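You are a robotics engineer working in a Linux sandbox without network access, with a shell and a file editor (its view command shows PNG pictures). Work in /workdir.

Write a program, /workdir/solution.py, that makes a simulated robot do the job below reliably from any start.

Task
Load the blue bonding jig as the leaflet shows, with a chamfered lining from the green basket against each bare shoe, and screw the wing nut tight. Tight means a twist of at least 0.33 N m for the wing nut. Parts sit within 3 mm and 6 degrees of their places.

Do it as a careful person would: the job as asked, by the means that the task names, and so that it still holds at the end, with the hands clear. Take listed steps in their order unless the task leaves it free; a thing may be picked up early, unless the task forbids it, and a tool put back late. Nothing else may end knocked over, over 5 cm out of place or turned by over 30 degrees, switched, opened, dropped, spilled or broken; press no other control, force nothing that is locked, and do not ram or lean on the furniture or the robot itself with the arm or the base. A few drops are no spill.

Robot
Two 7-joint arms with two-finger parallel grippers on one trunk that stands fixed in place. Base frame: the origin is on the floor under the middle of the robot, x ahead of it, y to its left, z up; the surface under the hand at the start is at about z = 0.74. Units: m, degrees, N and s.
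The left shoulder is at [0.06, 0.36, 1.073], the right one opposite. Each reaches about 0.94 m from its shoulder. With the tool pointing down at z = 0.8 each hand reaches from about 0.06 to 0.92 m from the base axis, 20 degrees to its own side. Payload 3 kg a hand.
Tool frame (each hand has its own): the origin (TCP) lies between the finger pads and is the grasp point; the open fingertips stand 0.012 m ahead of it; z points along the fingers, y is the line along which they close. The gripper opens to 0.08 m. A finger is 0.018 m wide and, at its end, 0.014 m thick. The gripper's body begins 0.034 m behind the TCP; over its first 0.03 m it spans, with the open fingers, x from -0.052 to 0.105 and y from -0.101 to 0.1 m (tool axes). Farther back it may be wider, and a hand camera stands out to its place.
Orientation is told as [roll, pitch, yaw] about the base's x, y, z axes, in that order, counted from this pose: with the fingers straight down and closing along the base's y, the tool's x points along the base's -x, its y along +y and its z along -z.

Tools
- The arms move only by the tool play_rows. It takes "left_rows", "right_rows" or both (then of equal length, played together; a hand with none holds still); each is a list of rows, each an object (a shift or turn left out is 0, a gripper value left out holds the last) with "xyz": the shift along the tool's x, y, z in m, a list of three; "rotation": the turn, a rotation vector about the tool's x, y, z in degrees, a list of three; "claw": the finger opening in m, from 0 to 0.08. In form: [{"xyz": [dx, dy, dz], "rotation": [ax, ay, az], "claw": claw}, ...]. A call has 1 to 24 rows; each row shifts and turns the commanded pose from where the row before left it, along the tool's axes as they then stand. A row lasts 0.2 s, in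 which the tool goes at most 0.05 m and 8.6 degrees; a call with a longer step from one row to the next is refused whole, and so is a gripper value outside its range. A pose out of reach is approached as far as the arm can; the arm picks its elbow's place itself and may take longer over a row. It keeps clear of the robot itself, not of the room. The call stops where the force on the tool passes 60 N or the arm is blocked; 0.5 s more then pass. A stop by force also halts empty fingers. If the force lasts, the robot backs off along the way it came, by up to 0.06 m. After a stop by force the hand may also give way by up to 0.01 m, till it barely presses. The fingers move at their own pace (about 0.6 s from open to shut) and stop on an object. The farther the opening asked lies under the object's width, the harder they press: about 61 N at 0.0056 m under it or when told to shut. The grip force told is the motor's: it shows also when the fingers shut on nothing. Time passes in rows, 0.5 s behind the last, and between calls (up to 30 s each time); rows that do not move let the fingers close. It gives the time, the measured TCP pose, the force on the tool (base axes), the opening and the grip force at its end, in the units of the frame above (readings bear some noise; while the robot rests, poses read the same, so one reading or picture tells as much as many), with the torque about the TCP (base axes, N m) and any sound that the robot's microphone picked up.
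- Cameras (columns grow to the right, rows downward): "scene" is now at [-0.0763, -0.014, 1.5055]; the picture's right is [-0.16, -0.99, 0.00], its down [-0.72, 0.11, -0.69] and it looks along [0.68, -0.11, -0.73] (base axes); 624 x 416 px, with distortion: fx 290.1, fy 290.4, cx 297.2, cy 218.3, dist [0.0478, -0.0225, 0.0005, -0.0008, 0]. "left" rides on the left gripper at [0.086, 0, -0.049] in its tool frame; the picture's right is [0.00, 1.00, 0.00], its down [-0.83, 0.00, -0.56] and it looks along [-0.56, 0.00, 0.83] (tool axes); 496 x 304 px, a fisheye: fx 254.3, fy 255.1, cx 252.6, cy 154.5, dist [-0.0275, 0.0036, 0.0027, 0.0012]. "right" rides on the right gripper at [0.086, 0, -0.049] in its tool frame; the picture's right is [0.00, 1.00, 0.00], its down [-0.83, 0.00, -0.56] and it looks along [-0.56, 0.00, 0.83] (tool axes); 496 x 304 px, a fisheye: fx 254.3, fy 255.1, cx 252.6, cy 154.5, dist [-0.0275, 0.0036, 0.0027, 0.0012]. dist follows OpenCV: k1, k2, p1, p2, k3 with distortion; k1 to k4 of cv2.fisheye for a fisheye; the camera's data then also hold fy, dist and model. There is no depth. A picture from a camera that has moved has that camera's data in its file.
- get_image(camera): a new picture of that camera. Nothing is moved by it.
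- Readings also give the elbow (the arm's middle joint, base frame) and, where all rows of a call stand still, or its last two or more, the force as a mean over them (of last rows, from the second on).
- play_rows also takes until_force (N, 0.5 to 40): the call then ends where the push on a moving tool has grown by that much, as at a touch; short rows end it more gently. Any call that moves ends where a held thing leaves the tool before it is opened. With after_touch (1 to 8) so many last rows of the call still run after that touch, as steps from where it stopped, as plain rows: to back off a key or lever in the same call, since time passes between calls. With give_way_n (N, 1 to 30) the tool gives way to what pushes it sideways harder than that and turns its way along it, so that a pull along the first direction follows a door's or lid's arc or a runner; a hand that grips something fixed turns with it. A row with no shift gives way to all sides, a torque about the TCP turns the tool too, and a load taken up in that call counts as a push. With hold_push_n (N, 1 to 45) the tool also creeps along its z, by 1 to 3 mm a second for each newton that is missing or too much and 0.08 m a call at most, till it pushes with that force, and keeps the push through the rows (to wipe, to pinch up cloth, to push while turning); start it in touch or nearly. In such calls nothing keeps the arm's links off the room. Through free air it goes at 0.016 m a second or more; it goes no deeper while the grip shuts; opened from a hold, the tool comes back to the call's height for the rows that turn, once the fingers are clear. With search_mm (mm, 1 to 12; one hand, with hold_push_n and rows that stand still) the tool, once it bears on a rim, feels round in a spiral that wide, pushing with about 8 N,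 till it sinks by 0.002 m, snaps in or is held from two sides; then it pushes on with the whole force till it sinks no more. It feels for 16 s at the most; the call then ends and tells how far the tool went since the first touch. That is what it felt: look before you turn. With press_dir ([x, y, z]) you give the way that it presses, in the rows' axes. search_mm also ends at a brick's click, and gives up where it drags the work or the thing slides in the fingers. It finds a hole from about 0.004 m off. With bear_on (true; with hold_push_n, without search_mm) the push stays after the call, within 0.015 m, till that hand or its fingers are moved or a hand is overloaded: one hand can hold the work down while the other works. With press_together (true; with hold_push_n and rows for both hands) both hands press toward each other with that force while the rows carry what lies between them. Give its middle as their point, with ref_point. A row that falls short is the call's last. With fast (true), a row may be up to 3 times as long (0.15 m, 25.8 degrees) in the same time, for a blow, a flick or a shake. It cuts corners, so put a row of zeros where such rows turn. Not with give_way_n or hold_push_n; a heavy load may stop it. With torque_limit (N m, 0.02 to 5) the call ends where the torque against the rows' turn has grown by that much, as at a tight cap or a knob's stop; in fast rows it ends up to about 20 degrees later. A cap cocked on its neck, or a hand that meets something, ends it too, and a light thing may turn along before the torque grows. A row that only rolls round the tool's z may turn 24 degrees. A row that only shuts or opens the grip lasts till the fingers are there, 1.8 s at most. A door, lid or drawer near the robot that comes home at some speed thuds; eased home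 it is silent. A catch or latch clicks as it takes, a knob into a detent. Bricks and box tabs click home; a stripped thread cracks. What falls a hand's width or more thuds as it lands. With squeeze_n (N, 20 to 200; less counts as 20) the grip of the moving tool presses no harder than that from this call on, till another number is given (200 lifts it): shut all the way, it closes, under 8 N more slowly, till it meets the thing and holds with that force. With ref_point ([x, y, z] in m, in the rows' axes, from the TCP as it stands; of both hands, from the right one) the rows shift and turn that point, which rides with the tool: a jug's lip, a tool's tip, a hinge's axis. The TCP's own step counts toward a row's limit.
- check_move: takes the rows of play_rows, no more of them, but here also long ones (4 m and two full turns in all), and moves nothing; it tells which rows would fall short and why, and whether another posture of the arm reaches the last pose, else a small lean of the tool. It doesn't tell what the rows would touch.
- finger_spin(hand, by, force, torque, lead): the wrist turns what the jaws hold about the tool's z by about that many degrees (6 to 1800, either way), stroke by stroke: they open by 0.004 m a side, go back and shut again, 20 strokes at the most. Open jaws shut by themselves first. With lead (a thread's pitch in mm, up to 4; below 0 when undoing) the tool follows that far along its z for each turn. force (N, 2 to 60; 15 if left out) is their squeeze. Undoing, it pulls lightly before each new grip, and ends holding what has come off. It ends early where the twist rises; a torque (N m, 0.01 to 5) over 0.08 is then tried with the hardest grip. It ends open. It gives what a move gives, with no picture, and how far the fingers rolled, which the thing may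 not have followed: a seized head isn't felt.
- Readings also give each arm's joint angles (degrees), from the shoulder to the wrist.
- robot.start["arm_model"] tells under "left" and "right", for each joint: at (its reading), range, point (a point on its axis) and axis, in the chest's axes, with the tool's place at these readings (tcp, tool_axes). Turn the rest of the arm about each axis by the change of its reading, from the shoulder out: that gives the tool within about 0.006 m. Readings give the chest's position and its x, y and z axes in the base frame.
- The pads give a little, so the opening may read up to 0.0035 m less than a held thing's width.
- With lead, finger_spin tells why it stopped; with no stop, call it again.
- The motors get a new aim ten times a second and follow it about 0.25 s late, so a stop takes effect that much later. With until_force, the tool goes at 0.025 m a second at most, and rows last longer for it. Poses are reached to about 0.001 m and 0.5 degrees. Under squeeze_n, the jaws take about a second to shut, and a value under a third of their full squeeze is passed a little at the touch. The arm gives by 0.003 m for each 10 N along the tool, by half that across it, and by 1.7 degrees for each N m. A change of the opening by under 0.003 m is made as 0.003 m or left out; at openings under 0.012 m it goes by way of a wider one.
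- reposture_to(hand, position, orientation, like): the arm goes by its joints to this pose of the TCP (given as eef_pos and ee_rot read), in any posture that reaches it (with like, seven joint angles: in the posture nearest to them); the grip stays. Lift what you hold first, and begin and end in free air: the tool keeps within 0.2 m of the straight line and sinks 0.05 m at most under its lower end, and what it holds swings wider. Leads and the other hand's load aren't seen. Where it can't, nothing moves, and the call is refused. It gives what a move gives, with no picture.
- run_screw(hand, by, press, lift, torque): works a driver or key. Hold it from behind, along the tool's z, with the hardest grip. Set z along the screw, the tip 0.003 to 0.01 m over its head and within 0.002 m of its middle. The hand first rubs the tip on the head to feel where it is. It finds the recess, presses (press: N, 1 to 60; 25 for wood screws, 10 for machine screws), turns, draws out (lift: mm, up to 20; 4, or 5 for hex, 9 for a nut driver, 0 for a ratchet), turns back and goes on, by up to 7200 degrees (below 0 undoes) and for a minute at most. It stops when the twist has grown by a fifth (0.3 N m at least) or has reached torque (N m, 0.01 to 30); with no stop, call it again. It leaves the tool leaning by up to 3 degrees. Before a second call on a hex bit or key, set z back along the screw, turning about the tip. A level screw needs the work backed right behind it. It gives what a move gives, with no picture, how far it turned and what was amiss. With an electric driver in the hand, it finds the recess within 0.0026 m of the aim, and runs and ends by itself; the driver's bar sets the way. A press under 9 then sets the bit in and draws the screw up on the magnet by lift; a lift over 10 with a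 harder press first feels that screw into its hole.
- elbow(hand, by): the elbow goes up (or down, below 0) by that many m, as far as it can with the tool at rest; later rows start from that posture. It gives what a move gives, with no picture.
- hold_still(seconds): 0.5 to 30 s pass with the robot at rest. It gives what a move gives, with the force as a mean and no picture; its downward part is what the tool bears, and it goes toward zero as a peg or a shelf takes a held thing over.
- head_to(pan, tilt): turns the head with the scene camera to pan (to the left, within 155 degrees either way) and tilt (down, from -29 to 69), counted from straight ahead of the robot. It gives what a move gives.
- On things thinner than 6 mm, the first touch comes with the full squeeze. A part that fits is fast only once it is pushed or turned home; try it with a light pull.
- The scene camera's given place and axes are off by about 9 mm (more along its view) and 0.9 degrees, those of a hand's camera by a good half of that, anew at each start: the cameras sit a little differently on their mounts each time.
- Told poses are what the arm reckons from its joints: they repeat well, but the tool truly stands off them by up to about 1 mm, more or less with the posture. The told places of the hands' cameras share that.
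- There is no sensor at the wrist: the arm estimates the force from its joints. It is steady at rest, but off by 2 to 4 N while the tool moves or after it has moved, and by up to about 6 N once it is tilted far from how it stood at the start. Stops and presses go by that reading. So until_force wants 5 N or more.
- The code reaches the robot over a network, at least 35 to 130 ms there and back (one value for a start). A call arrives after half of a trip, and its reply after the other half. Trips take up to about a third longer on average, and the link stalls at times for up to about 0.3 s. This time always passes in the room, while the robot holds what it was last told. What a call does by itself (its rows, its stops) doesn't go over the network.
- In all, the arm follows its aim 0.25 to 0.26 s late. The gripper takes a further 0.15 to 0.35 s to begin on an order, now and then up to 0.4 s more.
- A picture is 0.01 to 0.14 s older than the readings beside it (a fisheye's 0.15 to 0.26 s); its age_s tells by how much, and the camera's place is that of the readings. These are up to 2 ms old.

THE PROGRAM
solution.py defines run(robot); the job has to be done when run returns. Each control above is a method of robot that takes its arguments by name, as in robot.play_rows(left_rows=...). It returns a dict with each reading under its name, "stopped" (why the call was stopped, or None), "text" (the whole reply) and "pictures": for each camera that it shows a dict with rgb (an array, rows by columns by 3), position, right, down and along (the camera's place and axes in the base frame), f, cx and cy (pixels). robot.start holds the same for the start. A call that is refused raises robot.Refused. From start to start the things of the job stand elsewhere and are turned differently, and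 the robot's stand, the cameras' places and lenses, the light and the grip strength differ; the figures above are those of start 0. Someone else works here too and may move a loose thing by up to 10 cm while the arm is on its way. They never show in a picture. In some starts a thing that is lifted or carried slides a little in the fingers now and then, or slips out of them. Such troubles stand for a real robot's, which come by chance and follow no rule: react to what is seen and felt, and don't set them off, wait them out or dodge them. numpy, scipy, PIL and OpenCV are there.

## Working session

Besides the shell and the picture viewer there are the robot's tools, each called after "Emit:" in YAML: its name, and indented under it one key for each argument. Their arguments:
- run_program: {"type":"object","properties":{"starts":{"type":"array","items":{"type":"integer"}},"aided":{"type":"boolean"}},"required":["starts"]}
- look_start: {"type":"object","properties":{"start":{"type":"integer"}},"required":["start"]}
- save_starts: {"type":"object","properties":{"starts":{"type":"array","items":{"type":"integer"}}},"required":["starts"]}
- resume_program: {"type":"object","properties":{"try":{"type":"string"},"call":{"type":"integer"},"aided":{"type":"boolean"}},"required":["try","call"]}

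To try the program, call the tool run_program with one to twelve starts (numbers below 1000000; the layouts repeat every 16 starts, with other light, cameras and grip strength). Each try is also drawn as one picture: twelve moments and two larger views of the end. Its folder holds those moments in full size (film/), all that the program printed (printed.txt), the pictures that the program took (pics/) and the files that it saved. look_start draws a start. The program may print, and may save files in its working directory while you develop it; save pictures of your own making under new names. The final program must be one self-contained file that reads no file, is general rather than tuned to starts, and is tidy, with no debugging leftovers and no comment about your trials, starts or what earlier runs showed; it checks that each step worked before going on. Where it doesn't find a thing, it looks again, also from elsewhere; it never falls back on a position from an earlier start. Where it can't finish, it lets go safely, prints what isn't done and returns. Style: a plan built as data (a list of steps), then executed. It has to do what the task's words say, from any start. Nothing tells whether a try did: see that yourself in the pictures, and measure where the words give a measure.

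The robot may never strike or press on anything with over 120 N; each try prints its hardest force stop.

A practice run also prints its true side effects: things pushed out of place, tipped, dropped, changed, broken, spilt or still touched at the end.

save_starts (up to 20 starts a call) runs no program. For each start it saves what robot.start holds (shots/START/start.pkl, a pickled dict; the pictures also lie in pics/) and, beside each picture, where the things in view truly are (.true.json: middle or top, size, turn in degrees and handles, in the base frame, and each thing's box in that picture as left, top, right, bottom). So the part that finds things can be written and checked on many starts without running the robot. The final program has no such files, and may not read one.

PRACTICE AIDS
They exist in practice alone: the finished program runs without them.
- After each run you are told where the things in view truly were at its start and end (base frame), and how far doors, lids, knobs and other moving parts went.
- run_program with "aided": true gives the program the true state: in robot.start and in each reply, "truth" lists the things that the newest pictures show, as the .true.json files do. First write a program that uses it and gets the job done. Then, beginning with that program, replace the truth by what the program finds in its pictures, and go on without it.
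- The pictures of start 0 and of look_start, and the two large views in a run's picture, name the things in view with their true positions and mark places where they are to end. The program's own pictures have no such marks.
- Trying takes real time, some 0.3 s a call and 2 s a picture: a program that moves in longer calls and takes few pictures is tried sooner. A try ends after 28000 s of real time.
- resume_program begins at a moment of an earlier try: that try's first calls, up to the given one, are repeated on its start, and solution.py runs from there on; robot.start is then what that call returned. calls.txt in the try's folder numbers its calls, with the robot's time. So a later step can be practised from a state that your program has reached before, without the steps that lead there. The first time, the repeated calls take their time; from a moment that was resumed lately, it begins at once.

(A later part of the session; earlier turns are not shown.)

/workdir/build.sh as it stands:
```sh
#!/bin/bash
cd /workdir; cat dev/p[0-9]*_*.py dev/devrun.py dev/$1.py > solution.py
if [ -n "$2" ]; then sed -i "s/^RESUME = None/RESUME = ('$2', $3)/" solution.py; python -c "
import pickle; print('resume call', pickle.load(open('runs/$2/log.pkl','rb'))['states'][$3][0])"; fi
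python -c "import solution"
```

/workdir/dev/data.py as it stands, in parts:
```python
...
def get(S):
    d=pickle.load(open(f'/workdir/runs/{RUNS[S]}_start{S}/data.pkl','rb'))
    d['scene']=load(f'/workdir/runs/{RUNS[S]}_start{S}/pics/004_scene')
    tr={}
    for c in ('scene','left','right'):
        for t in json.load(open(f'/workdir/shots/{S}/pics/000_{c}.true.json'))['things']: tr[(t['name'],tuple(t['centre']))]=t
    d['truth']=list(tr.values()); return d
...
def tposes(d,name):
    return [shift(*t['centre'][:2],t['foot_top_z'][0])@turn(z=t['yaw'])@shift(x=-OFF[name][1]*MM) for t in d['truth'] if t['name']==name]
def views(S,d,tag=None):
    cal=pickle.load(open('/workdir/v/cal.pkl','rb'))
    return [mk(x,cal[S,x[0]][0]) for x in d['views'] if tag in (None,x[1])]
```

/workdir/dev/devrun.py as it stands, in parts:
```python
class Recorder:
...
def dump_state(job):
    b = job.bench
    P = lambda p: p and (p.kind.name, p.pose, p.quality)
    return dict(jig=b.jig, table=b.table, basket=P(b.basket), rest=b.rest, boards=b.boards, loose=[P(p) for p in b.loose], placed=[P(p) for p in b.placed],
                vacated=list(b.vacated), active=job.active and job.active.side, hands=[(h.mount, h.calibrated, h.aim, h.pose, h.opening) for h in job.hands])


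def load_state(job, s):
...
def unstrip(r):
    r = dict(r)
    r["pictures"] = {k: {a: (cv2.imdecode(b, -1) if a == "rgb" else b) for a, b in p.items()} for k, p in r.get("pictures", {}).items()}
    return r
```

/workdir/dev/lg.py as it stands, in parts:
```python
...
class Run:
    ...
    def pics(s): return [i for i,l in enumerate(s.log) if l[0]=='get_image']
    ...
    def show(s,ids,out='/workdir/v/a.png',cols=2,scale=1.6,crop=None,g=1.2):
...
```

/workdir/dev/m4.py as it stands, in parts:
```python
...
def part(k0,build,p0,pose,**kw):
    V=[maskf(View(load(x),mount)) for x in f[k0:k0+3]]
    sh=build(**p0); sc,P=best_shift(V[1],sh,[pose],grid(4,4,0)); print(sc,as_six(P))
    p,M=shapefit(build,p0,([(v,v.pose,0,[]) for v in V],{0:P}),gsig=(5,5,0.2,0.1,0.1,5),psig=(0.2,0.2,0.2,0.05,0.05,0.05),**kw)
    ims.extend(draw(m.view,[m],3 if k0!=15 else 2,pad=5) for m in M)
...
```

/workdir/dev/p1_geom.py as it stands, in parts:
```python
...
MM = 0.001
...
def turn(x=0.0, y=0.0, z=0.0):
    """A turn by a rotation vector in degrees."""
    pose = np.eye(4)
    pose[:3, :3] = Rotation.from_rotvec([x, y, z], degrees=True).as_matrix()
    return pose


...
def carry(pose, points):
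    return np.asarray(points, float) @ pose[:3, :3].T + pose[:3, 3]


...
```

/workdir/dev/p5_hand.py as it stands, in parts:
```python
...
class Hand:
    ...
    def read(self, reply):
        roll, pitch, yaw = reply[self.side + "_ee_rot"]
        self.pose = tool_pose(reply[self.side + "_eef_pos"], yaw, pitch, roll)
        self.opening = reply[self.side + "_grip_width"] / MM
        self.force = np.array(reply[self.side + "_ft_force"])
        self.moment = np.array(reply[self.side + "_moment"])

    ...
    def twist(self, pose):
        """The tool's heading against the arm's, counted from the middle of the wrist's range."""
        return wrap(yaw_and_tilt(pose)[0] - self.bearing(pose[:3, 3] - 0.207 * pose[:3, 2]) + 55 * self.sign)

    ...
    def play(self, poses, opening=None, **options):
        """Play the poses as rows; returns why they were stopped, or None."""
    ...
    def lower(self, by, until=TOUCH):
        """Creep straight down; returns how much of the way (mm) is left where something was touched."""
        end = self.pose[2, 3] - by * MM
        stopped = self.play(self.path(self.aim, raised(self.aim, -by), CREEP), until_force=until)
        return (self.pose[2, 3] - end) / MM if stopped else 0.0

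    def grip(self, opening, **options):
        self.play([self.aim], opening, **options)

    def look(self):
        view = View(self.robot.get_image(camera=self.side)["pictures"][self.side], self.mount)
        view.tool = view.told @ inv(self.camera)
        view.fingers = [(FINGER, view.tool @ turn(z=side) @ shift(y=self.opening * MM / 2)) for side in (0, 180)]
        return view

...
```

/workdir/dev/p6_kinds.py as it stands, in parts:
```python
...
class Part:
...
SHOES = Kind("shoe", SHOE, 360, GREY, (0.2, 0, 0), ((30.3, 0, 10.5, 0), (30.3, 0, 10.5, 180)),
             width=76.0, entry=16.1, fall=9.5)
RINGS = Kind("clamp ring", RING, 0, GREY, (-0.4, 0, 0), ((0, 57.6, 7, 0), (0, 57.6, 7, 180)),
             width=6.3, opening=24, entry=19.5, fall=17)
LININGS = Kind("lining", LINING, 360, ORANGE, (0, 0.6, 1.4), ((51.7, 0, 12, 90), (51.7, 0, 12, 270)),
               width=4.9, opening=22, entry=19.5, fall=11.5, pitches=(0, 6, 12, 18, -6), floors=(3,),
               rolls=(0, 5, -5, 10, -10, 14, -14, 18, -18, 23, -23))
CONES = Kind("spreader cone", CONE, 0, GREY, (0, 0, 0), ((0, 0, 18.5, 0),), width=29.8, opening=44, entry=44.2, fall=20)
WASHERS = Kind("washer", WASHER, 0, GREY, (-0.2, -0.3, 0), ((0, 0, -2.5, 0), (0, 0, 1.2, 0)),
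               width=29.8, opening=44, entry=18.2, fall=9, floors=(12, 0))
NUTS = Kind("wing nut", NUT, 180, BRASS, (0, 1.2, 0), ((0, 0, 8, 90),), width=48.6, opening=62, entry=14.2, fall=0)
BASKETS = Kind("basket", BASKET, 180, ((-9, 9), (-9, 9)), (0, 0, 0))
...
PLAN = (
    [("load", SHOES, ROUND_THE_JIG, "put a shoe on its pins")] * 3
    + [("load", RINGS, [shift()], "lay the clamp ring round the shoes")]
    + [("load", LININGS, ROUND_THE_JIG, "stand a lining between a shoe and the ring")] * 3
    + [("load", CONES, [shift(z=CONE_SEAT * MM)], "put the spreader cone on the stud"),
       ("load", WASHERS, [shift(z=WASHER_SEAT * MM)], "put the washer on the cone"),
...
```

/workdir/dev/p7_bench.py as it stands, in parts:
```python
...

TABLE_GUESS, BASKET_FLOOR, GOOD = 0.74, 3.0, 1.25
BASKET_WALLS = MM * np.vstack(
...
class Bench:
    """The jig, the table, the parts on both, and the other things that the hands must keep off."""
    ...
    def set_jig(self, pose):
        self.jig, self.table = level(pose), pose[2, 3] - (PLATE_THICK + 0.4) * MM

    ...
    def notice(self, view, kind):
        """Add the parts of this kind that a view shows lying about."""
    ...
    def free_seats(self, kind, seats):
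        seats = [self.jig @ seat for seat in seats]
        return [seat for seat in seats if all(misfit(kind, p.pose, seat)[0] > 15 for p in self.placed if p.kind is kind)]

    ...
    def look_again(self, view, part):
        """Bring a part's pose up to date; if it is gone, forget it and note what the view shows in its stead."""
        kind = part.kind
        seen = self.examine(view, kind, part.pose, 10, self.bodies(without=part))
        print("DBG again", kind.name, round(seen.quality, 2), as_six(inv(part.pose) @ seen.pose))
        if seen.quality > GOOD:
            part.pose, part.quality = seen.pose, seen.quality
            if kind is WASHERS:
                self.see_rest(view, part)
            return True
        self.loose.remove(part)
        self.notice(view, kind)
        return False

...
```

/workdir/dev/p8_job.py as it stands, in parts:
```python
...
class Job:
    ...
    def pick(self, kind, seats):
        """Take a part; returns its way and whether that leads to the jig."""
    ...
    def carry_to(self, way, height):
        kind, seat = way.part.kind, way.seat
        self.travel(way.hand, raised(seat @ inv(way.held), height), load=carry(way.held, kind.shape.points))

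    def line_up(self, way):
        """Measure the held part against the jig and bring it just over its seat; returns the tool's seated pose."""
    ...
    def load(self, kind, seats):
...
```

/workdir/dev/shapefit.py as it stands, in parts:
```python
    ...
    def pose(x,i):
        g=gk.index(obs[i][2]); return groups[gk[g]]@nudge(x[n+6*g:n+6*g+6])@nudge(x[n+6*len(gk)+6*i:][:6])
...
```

View /workdir/v/a.png

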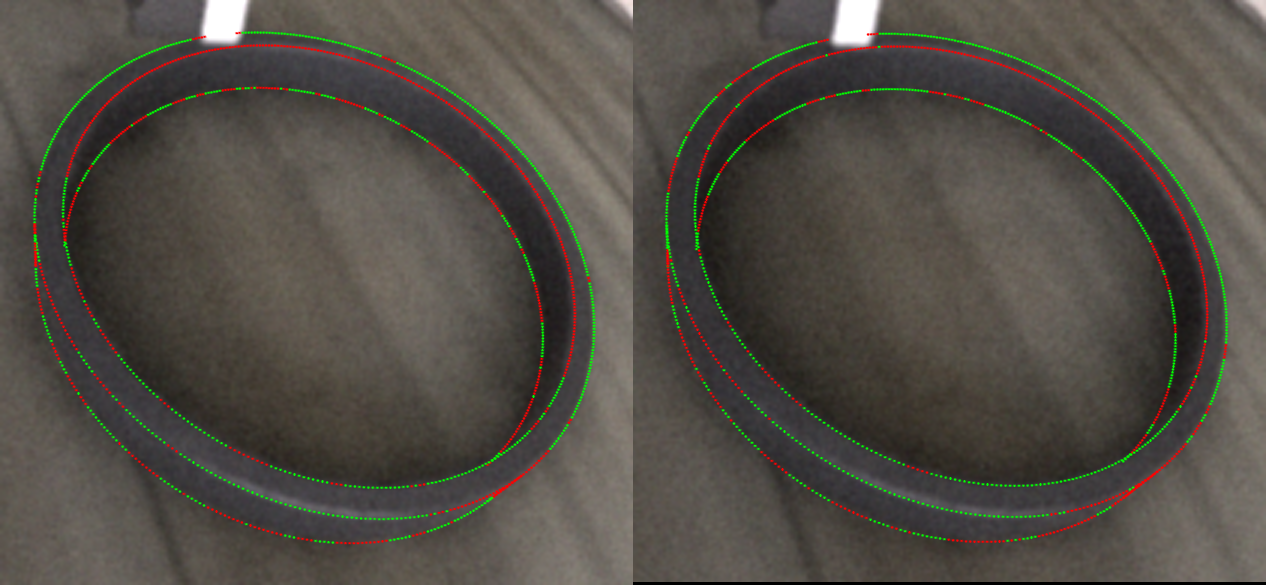

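```bash
cd /workdir/dev && cat c7.py; cat > d2.py <<'EOF'
from data import *
import sys
names={'bare clutch shoe':SHOES,'chamfered lining':LININGS,'clamp ring':RINGS,'spreader cone':CONES,'thick washer':WASHERS,'wing nut':NUTS}
cal=pickle.load(open('/workdir/v/cal.pkl','rb'))
out=[]
for S in map(int,sys.argv[1:]):
    d=get(S); b=Bench()
    side=[k[1] for k in cal if k[0]==S][0]; b.set_jig(cal[S,side][1]); b.basket=Part(BASKETS,tposes(d,'green basket')[0],2)
    print(S,set(x[1] for x in d['views']),len(d['views']),flush=True)
    for vi,v in enumerate(views(S,d)):
        if 'cal' in str(v.tag): continue
        for name,kind in names.items():
            got=[]
            b.add=lambda p: got.append(p); b.see_rest=lambda *a:None
            GOOD=0.01
            import dv; dv.GOOD=0.01
            b.notice(v,kind)
            T=[carry(t,kind.shape.middle) for t in tposes(d,name)]
            for p in got:
                e=min([np.linalg.norm((p.middle-t)[:2]) for t in T] or [9])
                out.append((S,vi,kind.name,p.quality,e,np.linalg.norm((p.middle-b.jig[:3,3])[:2]),p.middle))
pickle.dump(out,open(f'/workdir/v/q{sys.argv[1]}.pkl','wb'))
EOF
(timeout 560 python d2.py 0 9 1 3 & timeout 560 python d2.py 6 12 13 15; wait)
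```

```text
import pickle,numpy as np
np.set_printoptions(precision=2,suppress=True,linewidth=170)
rows=pickle.load(open('/workdir/v/rows.pkl','rb'))
for name in sorted({r[0] for r in rows}):
    R=[r for r in rows if r[0]==name and not (name=='thick washer' and r[-1]<0.04)]; T=np.array([r[5:-1] for r in R if r[4]]); F=[r for r in R if not r[4]]
    print(name,len(T),'err yaw sup sc share dist | tints | contrast')
    for q in (0,10,50,100): print('   T',q,np.percentile(T,q,0))
    for r in sorted(F,key=lambda r:-r[7]-r[8])[:4]: print('   F',r[1:4],np.array(r[5:-1]))
0 {'jig', 'basket', 'survey'} 16
6 {'survey', 'basket', 'jig'} 16
9 {'jig', 'basket', 'survey'} 11
12 {'survey', 'basket', 'jig'} 16
1 {'jig', 'basket', 'survey'} 16
13 {'survey', 'basket', 'jig'} 16
3 {'jig', 'basket', 'survey'} 16
15 {'survey', 'basket', 'jig'} 16
```

```bash
cd /workdir/dev && cat > d3.py <<'EOF'
import pickle,numpy as np
np.set_printoptions(precision=2,suppress=True,linewidth=170)
R=pickle.load(open('/workdir/v/q0.pkl','rb'))+pickle.load(open('/workdir/v/q6.pkl','rb'))
for k in sorted({r[2] for r in R}):
    T=np.array([r[3] for r in R if r[2]==k and r[4]<0.005]); F=sorted([r for r in R if r[2]==k and r[4]>=0.005 and r[5]>0.065],key=lambda r:-r[3])
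    print(k,len(T),np.percentile(T,[0,5,10,25,50,75,100]))
    print('   false',[(r[0],r[1],round(float(r[3]),2),round(float(r[4]),3)) for r in F[:12]])
EOF
python d3.py
```

```text
clamp ring 66 [1.3  1.56 1.7  1.83 1.88 1.93 2.1 ]
   false [(0, 10, 1.88, 0.006), (6, 6, 1.88, 0.005), (6, 0, 1.37, 0.009), (6, 11, 1.34, 0.008), (0, 8, 1.34, 0.005), (15, 9, 1.32, 0.008), (13, 0, 1.23, 0.014), (13, 9, 1.18, 0.017), (13, 7, 1.18, 0.019), (6, 5, 1.16, 0.017), (6, 9, 1.14, 0.007), (9, 5, 1.13, 0.016)]
lining 92 [1.18 1.47 1.56 1.75 1.86 1.94 2.1 ]
   false [(0, 14, 2.0, 0.005), (1, 13, 1.9, 0.007), (15, 15, 1.89, 0.005), (12, 14, 1.83, 0.011), (15, 5, 1.8, 0.006), (1, 14, 1.72, 0.01), (15, 0, 1.71, 0.007), (12, 0, 1.63, 0.549), (0, 6, 1.63, 0.557), (12, 5, 1.6, 0.012), (12, 0, 1.59, 0.01), (9, 9, 1.58, 0.019)]
shoe 129 [1.18 1.34 1.39 1.46 1.52 1.58 1.82]
   false [(0, 10, 1.44, 0.005), (1, 12, 1.08, 0.333), (0, 12, 1.06, 0.283), (0, 12, 1.04, 0.409), (9, 2, 1.04, 0.106), (15, 15, 1.03, 0.011), (6, 7, 1.02, 0.076), (3, 12, 1.01, 0.333), (0, 2, 1.01, 0.122), (12, 12, 1.01, 0.298), (12, 2, 1.0, 0.264), (9, 10, 1.0, 0.277)]
spreader cone 87 [1.06 1.22 1.29 1.36 1.46 1.56 1.83]
   false [(1, 6, 1.41, 0.005), (6, 6, 1.37, 0.007), (6, 4, 1.26, 0.005), (12, 2, 1.18, 0.006), (0, 5, 1.12, 0.269), (15, 8, 1.11, 0.166), (15, 5, 1.1, 0.159), (15, 3, 1.08, 0.159), (15, 4, 1.05, 0.17), (1, 3, 1.05, 0.216), (15, 8, 1.04, 0.272), (12, 13, 1.04, 0.305)]
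washer 70 [0.93 1.17 1.37 1.48 1.63 1.68 1.8 ]
   false [(9, 6, 1.76, 0.006), (9, 5, 1.76, 0.266), (9, 8, 1.73, 0.008), (13, 13, 1.69, 0.01), (6, 8, 1.66, 0.007), (6, 5, 1.65, 0.265), (13, 5, 1.64, 0.227), (6, 8, 1.62, 0.264), (0, 5, 1.6, 0.248), (3, 5, 1.59, 0.315), (13, 13, 1.57, 0.226), (0, 0, 1.56, 0.249)]
wing nut 68 [1.13 1.38 1.49 1.62 1.72 1.86 2.  ]
   false [(6, 6, 1.53, 0.007), (12, 15, 1.5, 0.006), (6, 11, 1.16, 0.016), (1, 15, 1.16, 0.006), (13, 2, 1.09, 0.007), (3, 10, 1.07, 0.008), (0, 14, 1.07, 0.011), (13, 10, 1.06, 0.016), (0, 6, 1.03, 0.331), (1, 15, 1.0, 0.013), (9, 2, 0.98, 0.011), (15, 2, 0.96, 0.013)]
```

```bash
cd /workdir/dev && python - <<'EOF'
import re
s=open('p7_bench.py').read()
s=s.replace("TABLE_GUESS, BASKET_FLOOR, GOOD = 0.74, 3.0, 1.25","TABLE_GUESS, BASKET_FLOOR, GOOD, FAIR = 0.74, 3.0, 1.17, 0.92")
s=s.replace("        if seen.quality > GOOD:\n            part.pose","        if seen.quality > FAIR:\n            part.pose")
open('p7_bench.py','w').write(s)
EOF
cd .. && ./build.sh t3 012_start3 3
```

```text
resume call 78
```

Emit:
resume_program:
  try: "012_start3"
  call: 78

```text
start 3: the program ran to its end; ended at 318 s after 119 calls; force stops 0; side effects: none; picture: runs/013_start3/film.png
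truly, at the start (base frame, m): clamp ring middle [0.567, -0.209, 0.748], turned 20.0 degrees; spreader cone middle [0.651, 0.012, 0.754], turned 90.0 degrees; chamfered lining middle [0.494, 0.206, 0.754], turned -22.0 degrees; bare clutch shoe middle [0.37, -0.128, 0.751], turned -116.0 degrees; chamfered lining middle [0.549, 0.201, 0.754], turned -15.0 degrees; bare clutch shoe middle [0.424, -0.227, 0.751], turned -97.0 degrees; chamfered lining middle [0.599, 0.176, 0.754], turned -8.0 degrees; bare clutch shoe middle [0.33, -0.221, 0.751], turned -162.0 degrees; thick washer middle [0.341, 0.02, 0.755], turned 89.0 degrees; wing nut middle [0.695, -0.064, 0.752], turned 39.0 degrees; green basket middle [0.55, 0.195, 0.779], turned -16.0 degrees; leaflet middle [0.851, 0.004, 0.873], turned -87.0 degrees; red-taped bundle middle [0.496, -0.36, 0.751], turned 79.0 degrees; washer rest middle [0.341, 0.02, 0.747], turned -91.0 degrees; blue-taped bundle middle [0.617, -0.41, 0.751], turned -99.0 degrees
truly, at the end (base frame, m): clamp ring middle [0.503, -0.008, 0.762], turned 34.0 degrees; spreader cone middle [0.503, -0.008, 0.775], turned 61.0 degrees; chamfered lining middle [0.456, -0.008, 0.765], turned 179.0 degrees; bare clutch shoe middle [0.471, -0.008, 0.765], turned -179.0 degrees; chamfered lining middle [0.526, -0.049, 0.765], turned -62.0 degrees; bare clutch shoe middle [0.519, -0.036, 0.765], turned -59.0 degrees; chamfered lining middle [0.525, 0.034, 0.765], turned 61.0 degrees; bare clutch shoe middle [0.518, 0.021, 0.765], turned 61.0 degrees; thick washer middle [0.502, -0.008, 0.79], turned 75.0 degrees; wing nut middle [0.695, -0.064, 0.752], turned 39.0 degrees; washer rest middle [0.341, 0.02, 0.747], turned -91.0 degrees; green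 basket middle [0.551, 0.196, 0.779], turned -16.0 degrees; leaflet middle [0.851, 0.004, 0.873], turned -87.0 degrees; red-taped bundle middle [0.496, -0.36, 0.751], turned 79.0 degrees; blue-taped bundle middle [0.617, -0.41, 0.751], turned -99.0 degrees
truly, parts that move: brown mailer front wall turns from 90 (shut) to 0 (open) degrees: 0 at the start, 0 to 0 on the way, 0 at the end; brown mailer right front ear turns from 90 (shut) to 0 (open) degrees: -0 at the start, -0 to -0 on the way, -0 at the end; brown mailer left front ear turns from 90 (shut) to 0 (open) degrees: -0 at the start, -0 to -0 on the way, -0 at the end; brown mailer right outer wall turns from 90 (shut) to 0 (open) degrees: 0 at the start, 0 to 0 on the way, 0 at the end; brown mailer left outer wall turns from 90 (shut) to 0 (open) degrees: 0 at the start, 0 to 0 on the way, 0 at the end; brown mailer left inner wall turns from 90 (shut) to 0 (open) degrees: 0 at the start, 0 to 0 on the way, 0 at the end; brown mailer left wall top turns from 90 (shut) to 0 (open) degrees: 0 at the start, 0 to 0 on the way, 0 at the end
 -0.12 -0.11 -0.05  0.1  -0.05] [ 1.12  0.39  0.09  0.16  1.64 -0.96]
DBG lowered 10.0625 0.0 10.848973079382928 [2.3 0.8 0.5]
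   [137] picture
DBG seated lining 0.9 [-1.54 -0.34 -1.28 -0.12 -0.05 -1.49] 2.5367897803219583 1.500124189396393
== step 6 stand a lining between a shoe and the ring call 137 cpu 12
DBG choose lining 8.8 ('right', (51.7, 0, 12, 90), 6)
   [139] picture
DBG again lining 1.85 [-0.59 -0.07  0.04 -0.   -0.   -1.5 ]
   [141] picture
DBG close 0.77 349 [-0.21 -0.38 -0.02 -0.   -0.    0.42]
DBG grasp off [-0.6  -0.11 -0.26 -0.08  0.05 -0.19] 0.0
DBG width 3.9
   [148] picture
DBG held 0.85 254 [-0.12 -0.04  0.04 -0.54  0.33  0.63]
DBG held 0.82 252 [ 0.21 -0.09 -0.09 -0.73  1.12  0.55]
DBG line up [ 0.35 -0.02 -0.13 -0.15  0.02  0.  ] [ 0.12  1.42  0.   -0.55  0.23  0.77]
DBG lowered 10.0625 0.0 10.245900849785938 [0.7 0.1 1.8]
   [156] picture
DBG seated lining 0.84 [-0.17  0.96 -0.59  0.37  0.48 -0.28] 1.1904664711578856 0.6672016165551115
== step 7 put the spreader cone on the stud call 156 cpu 14
DBG choose spreader cone 1.0 ('right', (0, 0, 18.5, 0), 0)
   [158] picture
DBG again spreader cone 1.47 [ 0.42  0.78 -0.28 -0.   -0.   -0.  ]
   [160] picture
DBG close 0.82 586 [-0.02  0.38 -0.45 -0.   -0.   -0.  ]
DBG grasp off [ 0.47  0.06 -0.25  0.1  -0.1  -0.3 ] 0.0
DBG width 28.9
   [168] picture
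DBG held 0.81 464 [-1.1  -0.09  0.6   0.04  0.36  0.01]
DBG held 0.79 473 [-1.64 -0.04  1.02 -0.06 -0.03  0.03]
DBG line up [ 0.13  0.67 -0.64 -0.02  0.   -0.04] [ 0.65  1.44 -0.    0.04  0.36  0.1 ]
DBG lowered 0.0 0.0 0.5721181944166043 [ 0.9  1.5 -1.8]
   [177] picture
DBG seated spreader cone 0.56 [ 0.38 -0.28 -0.37  0.72 -0.59  0.  ] 0.6268280709506889 0.9288642856108841
== step 8 put the washer on the cone call 177 cpu 16
DBG choose washer 0.6 ('right', (0, 0, -2.5, 0), 0)
   [179] picture
DBG again washer 1.55 [-0.44  0.93 -0.11 -0.   -0.   -0.  ]
   [181] picture
DBG close 0.79 246 [-0.19  0.4  -0.16 -0.   -0.   -0.  ]
DBG grasp off [-0.2  -0.55  0.1   0.3   0.1   0.1 ] 0.0
DBG width 28.099999999999998
   [189] picture
DBG held 0.76 195 [-0.32  0.08 -0.17  0.13  1.14 -0.  ]
DBG held 0.69 201 [-3.6   0.06  2.08 -0.27 -1.   -0.05]
DBG line up [ 0.06 -0.11 -0.42 -0.03  0.03  0.06] [ 0.48  0.54 -0.01  0.24  1.34  0.09]
DBG lowered 3.375 0.0 3.8329700266674926 [0.5 0.1 0.1]
   [197] picture
DBG seated washer 0.85 [ 0.22  0.02 -0.17  0.25 -0.26  0.  ] 0.27131461444583244 0.3589981895115663
== step 9 screw the wing nut tight call 197 cpu 18
```

```bash
cd /workdir && grep -v picture runs/013_start3/printed.txt | sed 's/np.float64//g' | cut -c1-200 | head -40; cd dev; python - <<'EOF'
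from lg import *
r=Run('013_start3'); print(r.pics()); P=r.pics()
r.show([P[i] for i in (-21,-18,-17,-14,-10,-9,-5,-1)],cols=2,scale=1.8)
EOF
```

```text
== step 3 lay the clamp ring round the shoes call 78 cpu 1
DBG choose clamp ring 2.1 ('right', (0, 57.6, 7, 0), 0)
DBG again clamp ring 1.2 [ 0.22  0.29 -0.62  0.   -0.   -0.  ]
DBG close 0.63 1215 [ 0.12 -0.23 -0.19  0.   -0.   -0.  ]
DBG grasp off [-0.13  0.31 -0.14 -0.1   0.    0.2 ] 0.0
DBG width 6.0
DBG held 0.35 1097 [0.22 0.42 0.64 0.46 0.37 0.52]
DBG held 0.49 1143 [-1.02  0.56  3.54 -1.46 -0.11  0.07]
DBG line up [-0.73 -0.44  1.08 -0.06 -0.03  0.04] [-0.45  0.32 -0.01 -1.56 -0.11  0.24]
DBG lowered 9.5625 0.0 8.692408404205265 [ 0.7 -1.4 -5.3]
DBG seated clamp ring 0.85 [ 0.72 -1.22 -0.74 -0.12 -0.47  0.  ] 1.565307970925042 0.4819975322304987
== step 4 stand a lining between a shoe and the ring call 97 cpu 6
DBG survey [0.55 0.2  0.74] [('washer', (1.35)), ('spreader cone', (1.35)), ('wing nut', (1.39)), ('lining', (1.86)), ('lining', (1.84)), ('lining', (1.73))]
DBG choose lining 3.9 ('right', (51.7, 0, 12, 90), 6)
DBG again lining 1.85 [-0.31  0.42  0.   -0.   -0.   -0.07]
DBG close 0.84 368 [-0.33 -0.78 -0.1   0.    0.    0.05]
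DBG grasp off [ 0.32  0.41 -0.24  0.44 -0.   -0.38] 0.0
DBG width 3.9
DBG held 0.82 250 [ 0.14 -0.08  0.02  0.83  0.3   0.65]
DBG held 0.74 235 [-3.02 -0.02  1.88  1.39  0.78 -0.38]
DBG line up [-0.02  0.45 -0.64  0.   -0.03 -0.15] [ 0.87 -1.21  0.07  0.95  0.5   0.44]
DBG lowered 10.0625 0.0 10.500903671502137 [ 0.7  0.1 -0.4]
DBG seated lining 0.87 [-0.74  1.51  0.74 -0.6   0.68 -1.6 ] 0.7228709134869007 1.843659495850606
== step 5 stand a lining between a shoe and the ring call 117 cpu 9
DBG choose lining 6.8 ('right', (51.7, 0, 12, 270), 6)
DBG again lining 1.94 [-1.05  0.35 -0.01 -0.   -0.    0.14]
DBG close 0.9 366 [ 0.09  0.13 -0.07  0.    0.    0.22]
DBG grasp off [-1.17 -0.35  1.2  -0.09 -0.5   0.07] 0.0
DBG width 3.9
DBG held 0.88 243 [ 0.17 -0.07 -0.27  0.16  1.54 -0.94]
DBG held 0.91 240 [ 0.21 -0.03 -0.    0.56  2.95 -0.89]
DBG line up [-0.8  -0.12 -0.11 -0.05  0.1  -0.05] [ 1.12  0.39  0.09  0.16  1.64 -0.96]
DBG lowered 10.0625 0.0 10.848973079382928 [2.3 0.8 0.5]
DBG seated lining 0.9 [-1.54 -0.34 -1.28 -0.12 -0.05 -1.49] 2.5367897803219583 1.500124189396393
== step 6 stand a lining between a shoe and the ring call 137 cpu 12
DBG choose lining 8.8 ('right', (51.7, 0, 12, 90), 6)
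DBG again lining 1.85 [-0.59 -0.07  0.04 -0.   -0.   -1.5 ]
DBG close 0.77 349 [-0.21 -0.38 -0.02 -0.   -0.    0.42]
DBG grasp off [-0.6  -0.11 -0.26 -0.08  0.05 -0.19] 0.0
DBG width 3.9
[3, 5, 7, 9, 11, 13, 15, 17, 19, 21, 23, 25, 31, 37, 39, 41, 49, 57, 60, 62, 70, 78, 80, 82, 90, 97, 99, 101, 103, 111, 117, 120, 122, 131, 137, 139, 141, 148, 156, 158, 160, 168, 177, 179, 181, 189, 197]
```

View /workdir/v/a.png

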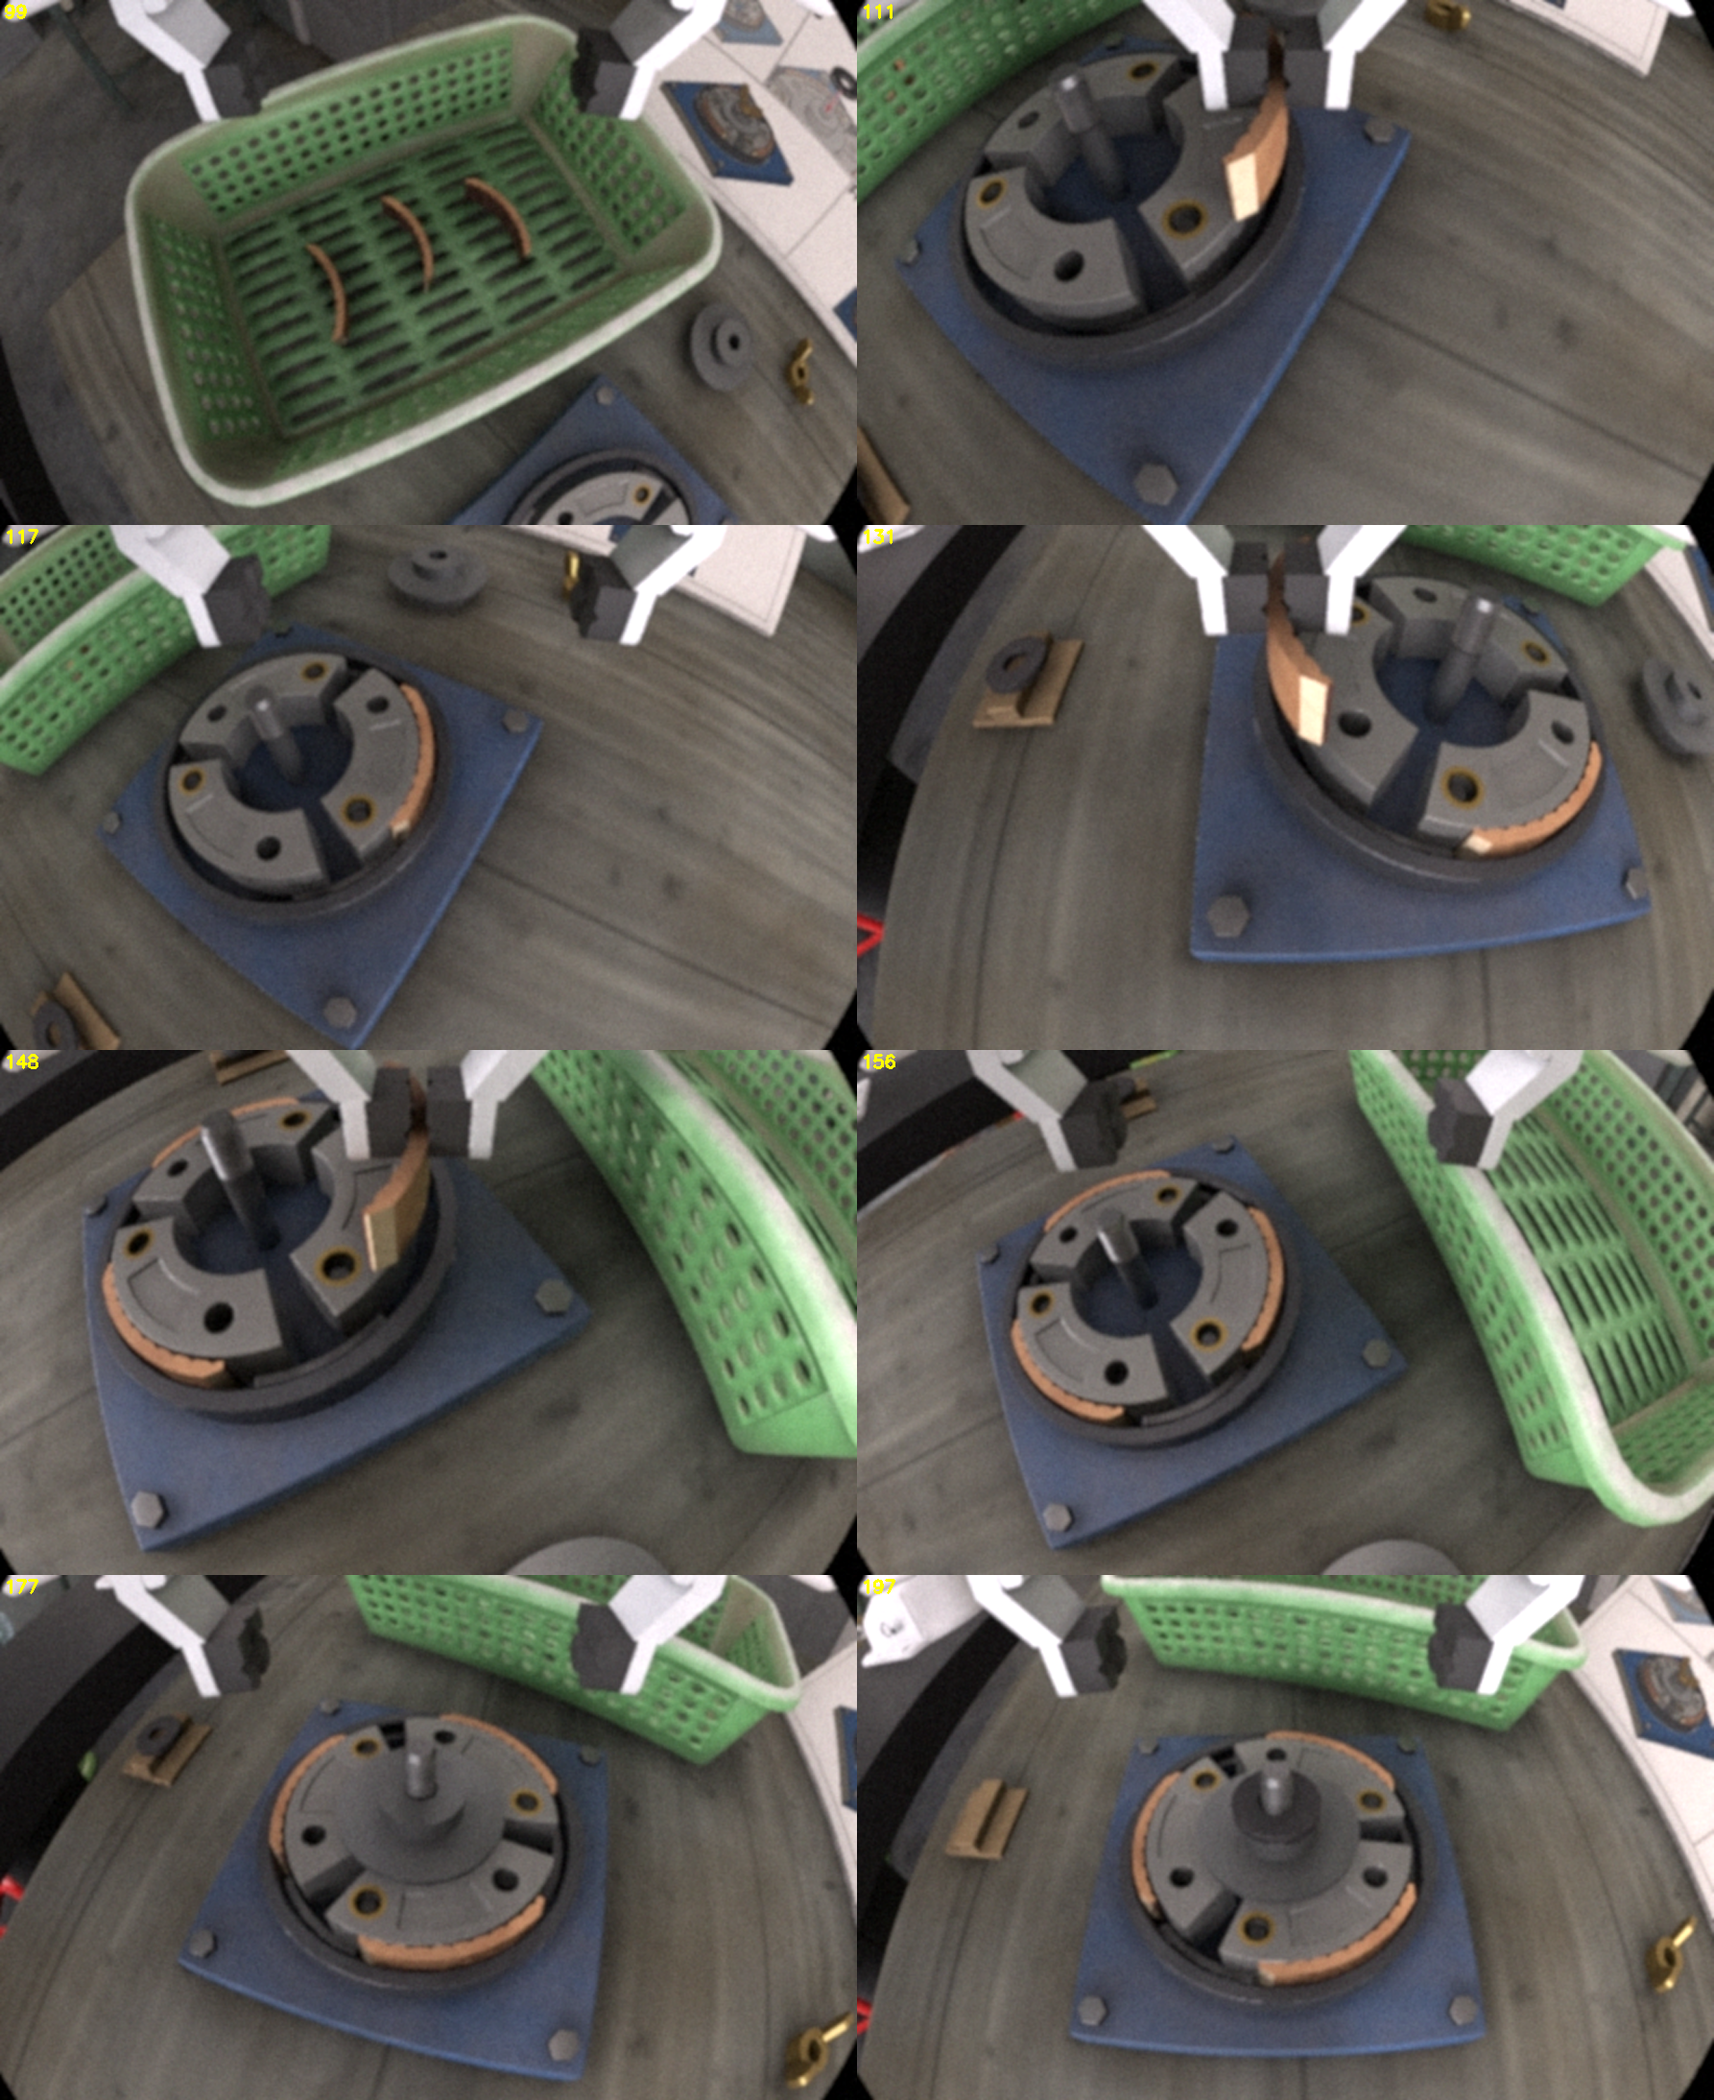

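```bash
cd /workdir/dev && cat > t4.py <<'EOF'


RESUME = None
def run(robot):
    import pickle, time, traceback
    np.set_printoptions(precision=2, suppress=True, linewidth=170)
    rec, states, first = Recorder(robot), {}, 0
    try:
        old = pickle.load(open(f"/workdir/runs/{RESUME[0]}/log.pkl", "rb")); first = RESUME[1]
        rec.n = old["states"][first][0]; rec.log = old["log"][:rec.n + 1]; rec.start = unstrip(rec.log[0][2]); states = {k: v for k, v in old["states"].items() if k <= first}
        job = Job(rec); load_state(job, old["states"][first][1])
        kind, seats = PLAN[9][1:3]
        way, direct = job.pick(kind, job.bench.free_seats(kind, seats))
        hand = way.hand
        job.carry_to(way, kind.entry + 10)
        goal = job.line_up(way)
        above = lambda: (hand.pose[2, 3] - goal[2, 3]) / MM
        say = lambda s: print(s, "above", round(above(), 2), "twist", round(hand.twist(hand.pose)), "xy", (hand.pose[:2, 3] - goal[:2, 3]) / MM, "F", hand.force, "M", hand.moment, "w", round(hand.opening, 1))
        say("hover")
        left = hand.lower(above() - 6); say("touch")
        states[10] = rec.n, dump_state(job)
        hand.look()
        def roll(by, **kw):
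            n = int(abs(by) / 23) + 1
            r = hand.play([hand.aim @ turn(z=by * (i + 1) / n) for i in range(n)], **kw)
            if r: print(rec.log[-1][2]["text"][:300])
            return r
        for k in range(3):
            roll(90, hold_push_n=6, torque_limit=0.5); say("turned")
        hand.look()
        for k in range(24):
            hand.aim = hand.pose
            hand.grip(62); say("open")
            roll(-180); 
            hand.grip(0); say("shut")
            r = roll(180, hold_push_n=5, torque_limit=0.5); say("turned")
            if k % 4 == 0: hand.look()
            if r: break
        hand.look()
    except Exception:
        print(traceback.format_exc())
    finally:
        pickle.dump(dict(log=rec.log, states=states), open("log.pkl", "wb"))
EOF
cd .. && ./build.sh t4 013_start3 9
```

```text
resume call 197
```

```bash
cd /workdir; tail -3 runs/013_start3/calls.txt; head -2 runs/013_start3/calls.txt; grep -n "^RESUME" solution.py; ls runs
```

```text
195 316.4 s play_rows
196 318.1 s play_rows
197 318.2 s get_image
1 4.0 s play_rows
2 7.5 s play_rows
1418:RESUME = ('013_start3', 9)
002_start1
003_start5
004_start0
005_start0
006_start3
007_start14
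008_start14
009_start14
010_start0
010_start9
011_start1
011_start12
011_start13
011_start15
011_start3
011_start6
012_start3
013_start3
```

Emit:
resume_program:
  try: "013_start3"
  call: 197

```text
start 3: the program ran to its end; ended at 353 s after 26 calls; force stops 1, the hardest at 68 N; side effects: none; picture: runs/014_start3/film.png
truly, at the start (base frame, m): clamp ring middle [0.567, -0.209, 0.748], turned 20.0 degrees; spreader cone middle [0.651, 0.012, 0.754], turned 90.0 degrees; chamfered lining middle [0.494, 0.206, 0.754], turned -22.0 degrees; bare clutch shoe middle [0.37, -0.128, 0.751], turned -116.0 degrees; chamfered lining middle [0.549, 0.201, 0.754], turned -15.0 degrees; bare clutch shoe middle [0.424, -0.227, 0.751], turned -97.0 degrees; chamfered lining middle [0.599, 0.176, 0.754], turned -8.0 degrees; bare clutch shoe middle [0.33, -0.221, 0.751], turned -162.0 degrees; thick washer middle [0.341, 0.02, 0.755], turned 89.0 degrees; wing nut middle [0.695, -0.064, 0.752], turned 39.0 degrees; green basket middle [0.55, 0.195, 0.779], turned -16.0 degrees; leaflet middle [0.851, 0.004, 0.873], turned -87.0 degrees; red-taped bundle middle [0.496, -0.36, 0.751], turned 79.0 degrees; washer rest middle [0.341, 0.02, 0.747], turned -91.0 degrees; blue-taped bundle middle [0.617, -0.41, 0.751], turned -99.0 degrees
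truly, at the end (base frame, m): clamp ring middle [0.503, -0.008, 0.762], turned 34.0 degrees; spreader cone middle [0.503, -0.008, 0.775], turned 61.0 degrees; chamfered lining middle [0.456, -0.008, 0.765], turned 179.0 degrees; bare clutch shoe middle [0.471, -0.008, 0.765], turned -179.0 degrees; chamfered lining middle [0.526, -0.049, 0.765], turned -62.0 degrees; bare clutch shoe middle [0.519, -0.036, 0.765], turned -59.0 degrees; chamfered lining middle [0.525, 0.034, 0.765], turned 61.0 degrees; bare clutch shoe middle [0.518, 0.021, 0.765], turned 61.0 degrees; thick washer middle [0.502, -0.008, 0.79], turned 75.0 degrees; wing nut middle [0.665, 0.028, 0.751], turned -59.0 degrees; leaflet middle [0.851, 0.004, 0.873], turned -87.0 degrees; green basket middle [0.531, 0.206, 0.779], turned -19.0 degrees; washer rest middle [0.341, 0.02, 0.747], turned -91.0 degrees; red-taped bundle middle [0.496, -0.36, 0.751], turned 79.0 degrees; blue-taped bundle middle [0.617, -0.41, 0.751], turned -99.0 degrees
truly, parts that move: brown mailer left inner wall turns from 90 (shut) to 0 (open) degrees: 0 at the start, 0 to 0 on the way, 0 at the end; brown mailer left wall top turns from 90 (shut) to 0 (open) degrees: 0 at the start, 0 to 0 on the way, 0 at the end; brown mailer left outer wall turns from 90 (shut) to 0 (open) degrees: 0 at the start, 0 to 0 on the way, 0 at the end
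 0.67 402 [-1.02 -0.23 -0.19 -0.34 -1.63 -0.3 ]
DBG held 0.68 402 [-3.35 -0.3   1.52 -0.37 -1.74  0.48]
DBG line up [ 0.5   0.48 -0.78  0.05 -0.02 -0.09] [-0.26 -1.52 -0.07 -0.41 -1.63 -0.38]
hover above 17.56 twist -128 xy [ 0.11 -0.36] F [ 0.4  0.9 -1.3] M [-0.12 -0.02  0.03] w 48.6
touch above 5.76 twist -128 xy [ 0.51 -0.26] F [0.1 0.9 0.7] M [-0.1  -0.05  0.04] w 48.6
   [213] picture
   [214] stopped: stopped in row 4 (right hand): the force on the tool passed its limit at 68 N (the readings are from after the stop); the commanded pose is now the measured one
time: 343.9
left_eef_pos: [0.2998, 0.6591, 1.08]
left_ee_rot: [-0.1, 0.1, 50.1]
left_ft_force: [1.0, -0.4, -0.3]
left_moment: [0.04, 0.04, -0.09]
left_grip_width: 0.0801
left_grasp_force: 0.1
left_joint angles: [-25.8, -32.1, -23.3, 146.2, -13.4, 64.4, 10.1]
left_elbow: [-0.0481, 0.344, 1.381]
right
turned above 2.66 twist 165 xy [-5.29  8.34] F [-0.6 -0.6  1.8] M [ 0.05  0.03 -0.01] w 48.6
time: 344.8
left_eef_pos: [0.2993, 0.66, 1.0799]
left_ee_rot: [-0.1, 0.1, 50.0]
left_ft_force: [0.9, -0.2, -0.7]
left_moment: [0.0, 0.05, -0.06]
left_grip_width: 0.0801
left_grasp_force: 0.1
left_joint angles: [-25.8, -32.1, -23.3, 146.2, -13.4, 64.4, 10.0]
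left_elbow: [-0.0481, 0.344, 1.381]
right_
turned above 2.66 twist 165 xy [-5.39  8.44] F [ 0.5 -0.7  0.5] M [ 0.02  0.04 -0.03] w 48.6
time: 345.6
left_eef_pos: [0.2993, 0.66, 1.0799]
left_ee_rot: [-0.1, 0.1, 50.0]
left_ft_force: [0.9, -0.2, -0.8]
left_moment: [0.0, 0.05, -0.06]
left_grip_width: 0.0801
left_grasp_force: 0.0
left_joint angles: [-25.8, -32.1, -23.3, 146.2, -13.4, 64.4, 10.0]
left_elbow: [-0.0481, 0.344, 1.381]
right_
turned above 2.66 twist 165 xy [-5.39  8.44] F [ 0.4 -0.7  0.4] M [ 0.02  0.04 -0.01] w 48.6
   [217] picture
open above 4.56 twist 165 xy [-5.59  9.34] F [-3.   1.1  4.8] M [-0.03 -0.2  -0.11] w 61.4
shut above 4.06 twist -15 xy [-4.99  8.64] F [-0.1 -0.1  3.8] M [0.04 0.12 0.03] w 12.5
   [221] stopped: stopped in row 8 (right hand): the held thing left the tool; the commanded pose is now the measured one
time: 353.2
left_eef_pos: [0.2993, 0.6602, 1.0798]
left_ee_rot: [-0.1, 0.1, 50.0]
left_ft_force: [0.9, 0.0, -1.1]
left_moment: [-0.02, 0.16, -0.08]
left_grip_width: 0.0801
left_grasp_force: 0.0
left_joint angles: [-25.8, -32.1, -23.3, 146.2, -13.4, 64.4, 10.0]
left_elbow: [-0.0481, 0.3439, 1.381]
ri
turned above 7.16 twist -178 xy [-4.49  6.84] F [ 0.6  0.3 -0.5] M [ 0.02  0.09 -0.05] w 0.0
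   [222] picture
   [223] picture
```

```bash
cd /workdir && grep -v "^left_\|picture" runs/014_start3/printed.txt | sed 's/np.float64//g' | cut -c1-200 | head -24; cd dev; python - <<'EOF'
from lg import *
r=Run('014_start3'); P=r.pics(); print(P[-8:])
for i in range(197,218):
    n,kw,rep=r.log[i]
    if n=='play_rows': print(i,len(kw.get('right_rows',[])),rep['right_eef_pos'],rep['right_ee_rot'],rep['right_joint angles'],rep['right_grip_width'])
r.show(P[-7:-1],cols=2,scale=1.8)
EOF
```

```text
DBG choose wing nut inf None
DBG choose wing nut inf None
DBG choose wing nut 8.3 ('right', (0, 0, 8, 90), 0)
DBG choose wing nut inf None
DBG choose wing nut inf None
DBG choose wing nut 4.8 ('right', (0, 0, 8, 90), 16)
DBG again wing nut 1.52 [ 0.83 -0.45  0.    0.    0.    0.54]
DBG close 0.76 419 [-0.35 -0.15  0.    0.    0.   -0.18]
DBG grasp off [ 0.18 -0.39  0.63  0.04 -0.2  -0.14] 0.0
DBG width 48.599999999999994
DBG held 0.67 402 [-1.02 -0.23 -0.19 -0.34 -1.63 -0.3 ]
DBG held 0.68 402 [-3.35 -0.3   1.52 -0.37 -1.74  0.48]
DBG line up [ 0.5   0.48 -0.78  0.05 -0.02 -0.09] [-0.26 -1.52 -0.07 -0.41 -1.63 -0.38]
hover above 17.56 twist -128 xy [ 0.11 -0.36] F [ 0.4  0.9 -1.3] M [-0.12 -0.02  0.03] w 48.6
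touch above 5.76 twist -128 xy [ 0.51 -0.26] F [0.1 0.9 0.7] M [-0.1  -0.05  0.04] w 48.6
   [214] stopped: stopped in row 4 (right hand): the force on the tool passed its limit at 68 N (the readings are from after the stop); the commanded pose is now the measured one
time: 343.9
right
turned above 2.66 twist 165 xy [-5.29  8.34] F [-0.6 -0.6  1.8] M [ 0.05  0.03 -0.01] w 48.6
time: 344.8
right_
turned above 2.66 twist 165 xy [-5.39  8.44] F [ 0.5 -0.7  0.5] M [ 0.02  0.04 -0.03] w 48.6
time: 345.6
right_
[197, 199, 201, 210, 213, 217, 222, 223]
198 8 [0.6922, -0.0629, 0.813] [0.3, 15.9, 128.6] [15.1, 46.3, 15.2, 90.9, -37.6, 46.9, -76.3] 0.0619
200 4 [0.6918, -0.0623, 0.7786] [0.3, 15.9, 128.9] [15.9, 50.1, 14.0, 89.5, -39.0, 44.5, -75.2] 0.0619
202 2 [0.6939, -0.0628, 0.7799] [-0.1, 16.2, 128.8] [16.0, 50.0, 13.8, 89.5, -39.3, 44.2, -74.9] 0.0619
203 2 [0.6925, -0.0627, 0.7801] [-0.1, 16.2, 128.8] [16.1, 49.9, 13.7, 89.7, -39.3, 44.1, -74.8] 0.0619
204 2 [0.6932, -0.0624, 0.7811] [-0.1, 15.7, 128.8] [15.7, 49.9, 14.1, 89.6, -38.9, 44.3, -75.3] 0.0619
205 12 [0.6936, -0.0626, 0.7617] [0.0, 15.8, 128.9] [16.2, 52.2, 13.4, 88.4, -39.5, 43.1, -74.7] 0.0619
206 1 [0.6936, -0.0626, 0.7617] [0.0, 15.7, 128.9] [16.2, 52.2, 13.4, 88.4, -39.5, 43.1, -74.7] 0.0486
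207 6 [0.6938, -0.0629, 0.7843] [-0.1, 15.7, 128.8] [15.6, 49.5, 14.2, 89.7, -38.7, 44.4, -75.5] 0.0486
208 24 [0.6555, 0.0052, 0.8206] [-0.2, 16.3, -37.0] [25.8, 48.5, 3.4, 82.2, 14.4, 57.3, 56.5] 0.0486
209 5 [0.653, 0.0087, 0.782] [0.1, 16.0, -45.0] [26.6, 51.3, 2.9, 83.9, 17.1, 50.7, 61.9] 0.0486
211 2 [0.654, 0.0096, 0.7791] [-0.9, 17.7, -45.7] [25.9, 52.7, 3.4, 81.7, 17.7, 52.9, 62.1] 0.0486
212 7 [0.6544, 0.0097, 0.7673] [-0.9, 17.7, -45.7] [25.9, 54.0, 3.4, 81.1, 17.7, 52.2, 61.8] 0.0486
214 4 [0.6486, 0.0183, 0.7642] [-16.7, 6.1, -113.4] [42.2, 56.1, -17.0, 79.8, 38.1, 57.0, 119.9] 0.0486
215 4 [0.6485, 0.0184, 0.7642] [-16.8, 6.2, -113.3] [42.1, 56.0, -16.9, 79.9, 38.0, 57.0, 119.7] 0.0486
216 4 [0.6485, 0.0184, 0.7642] [-16.8, 6.2, -113.3] [42.1, 56.0, -16.9, 79.9, 38.1, 57.0, 119.7] 0.0486
```

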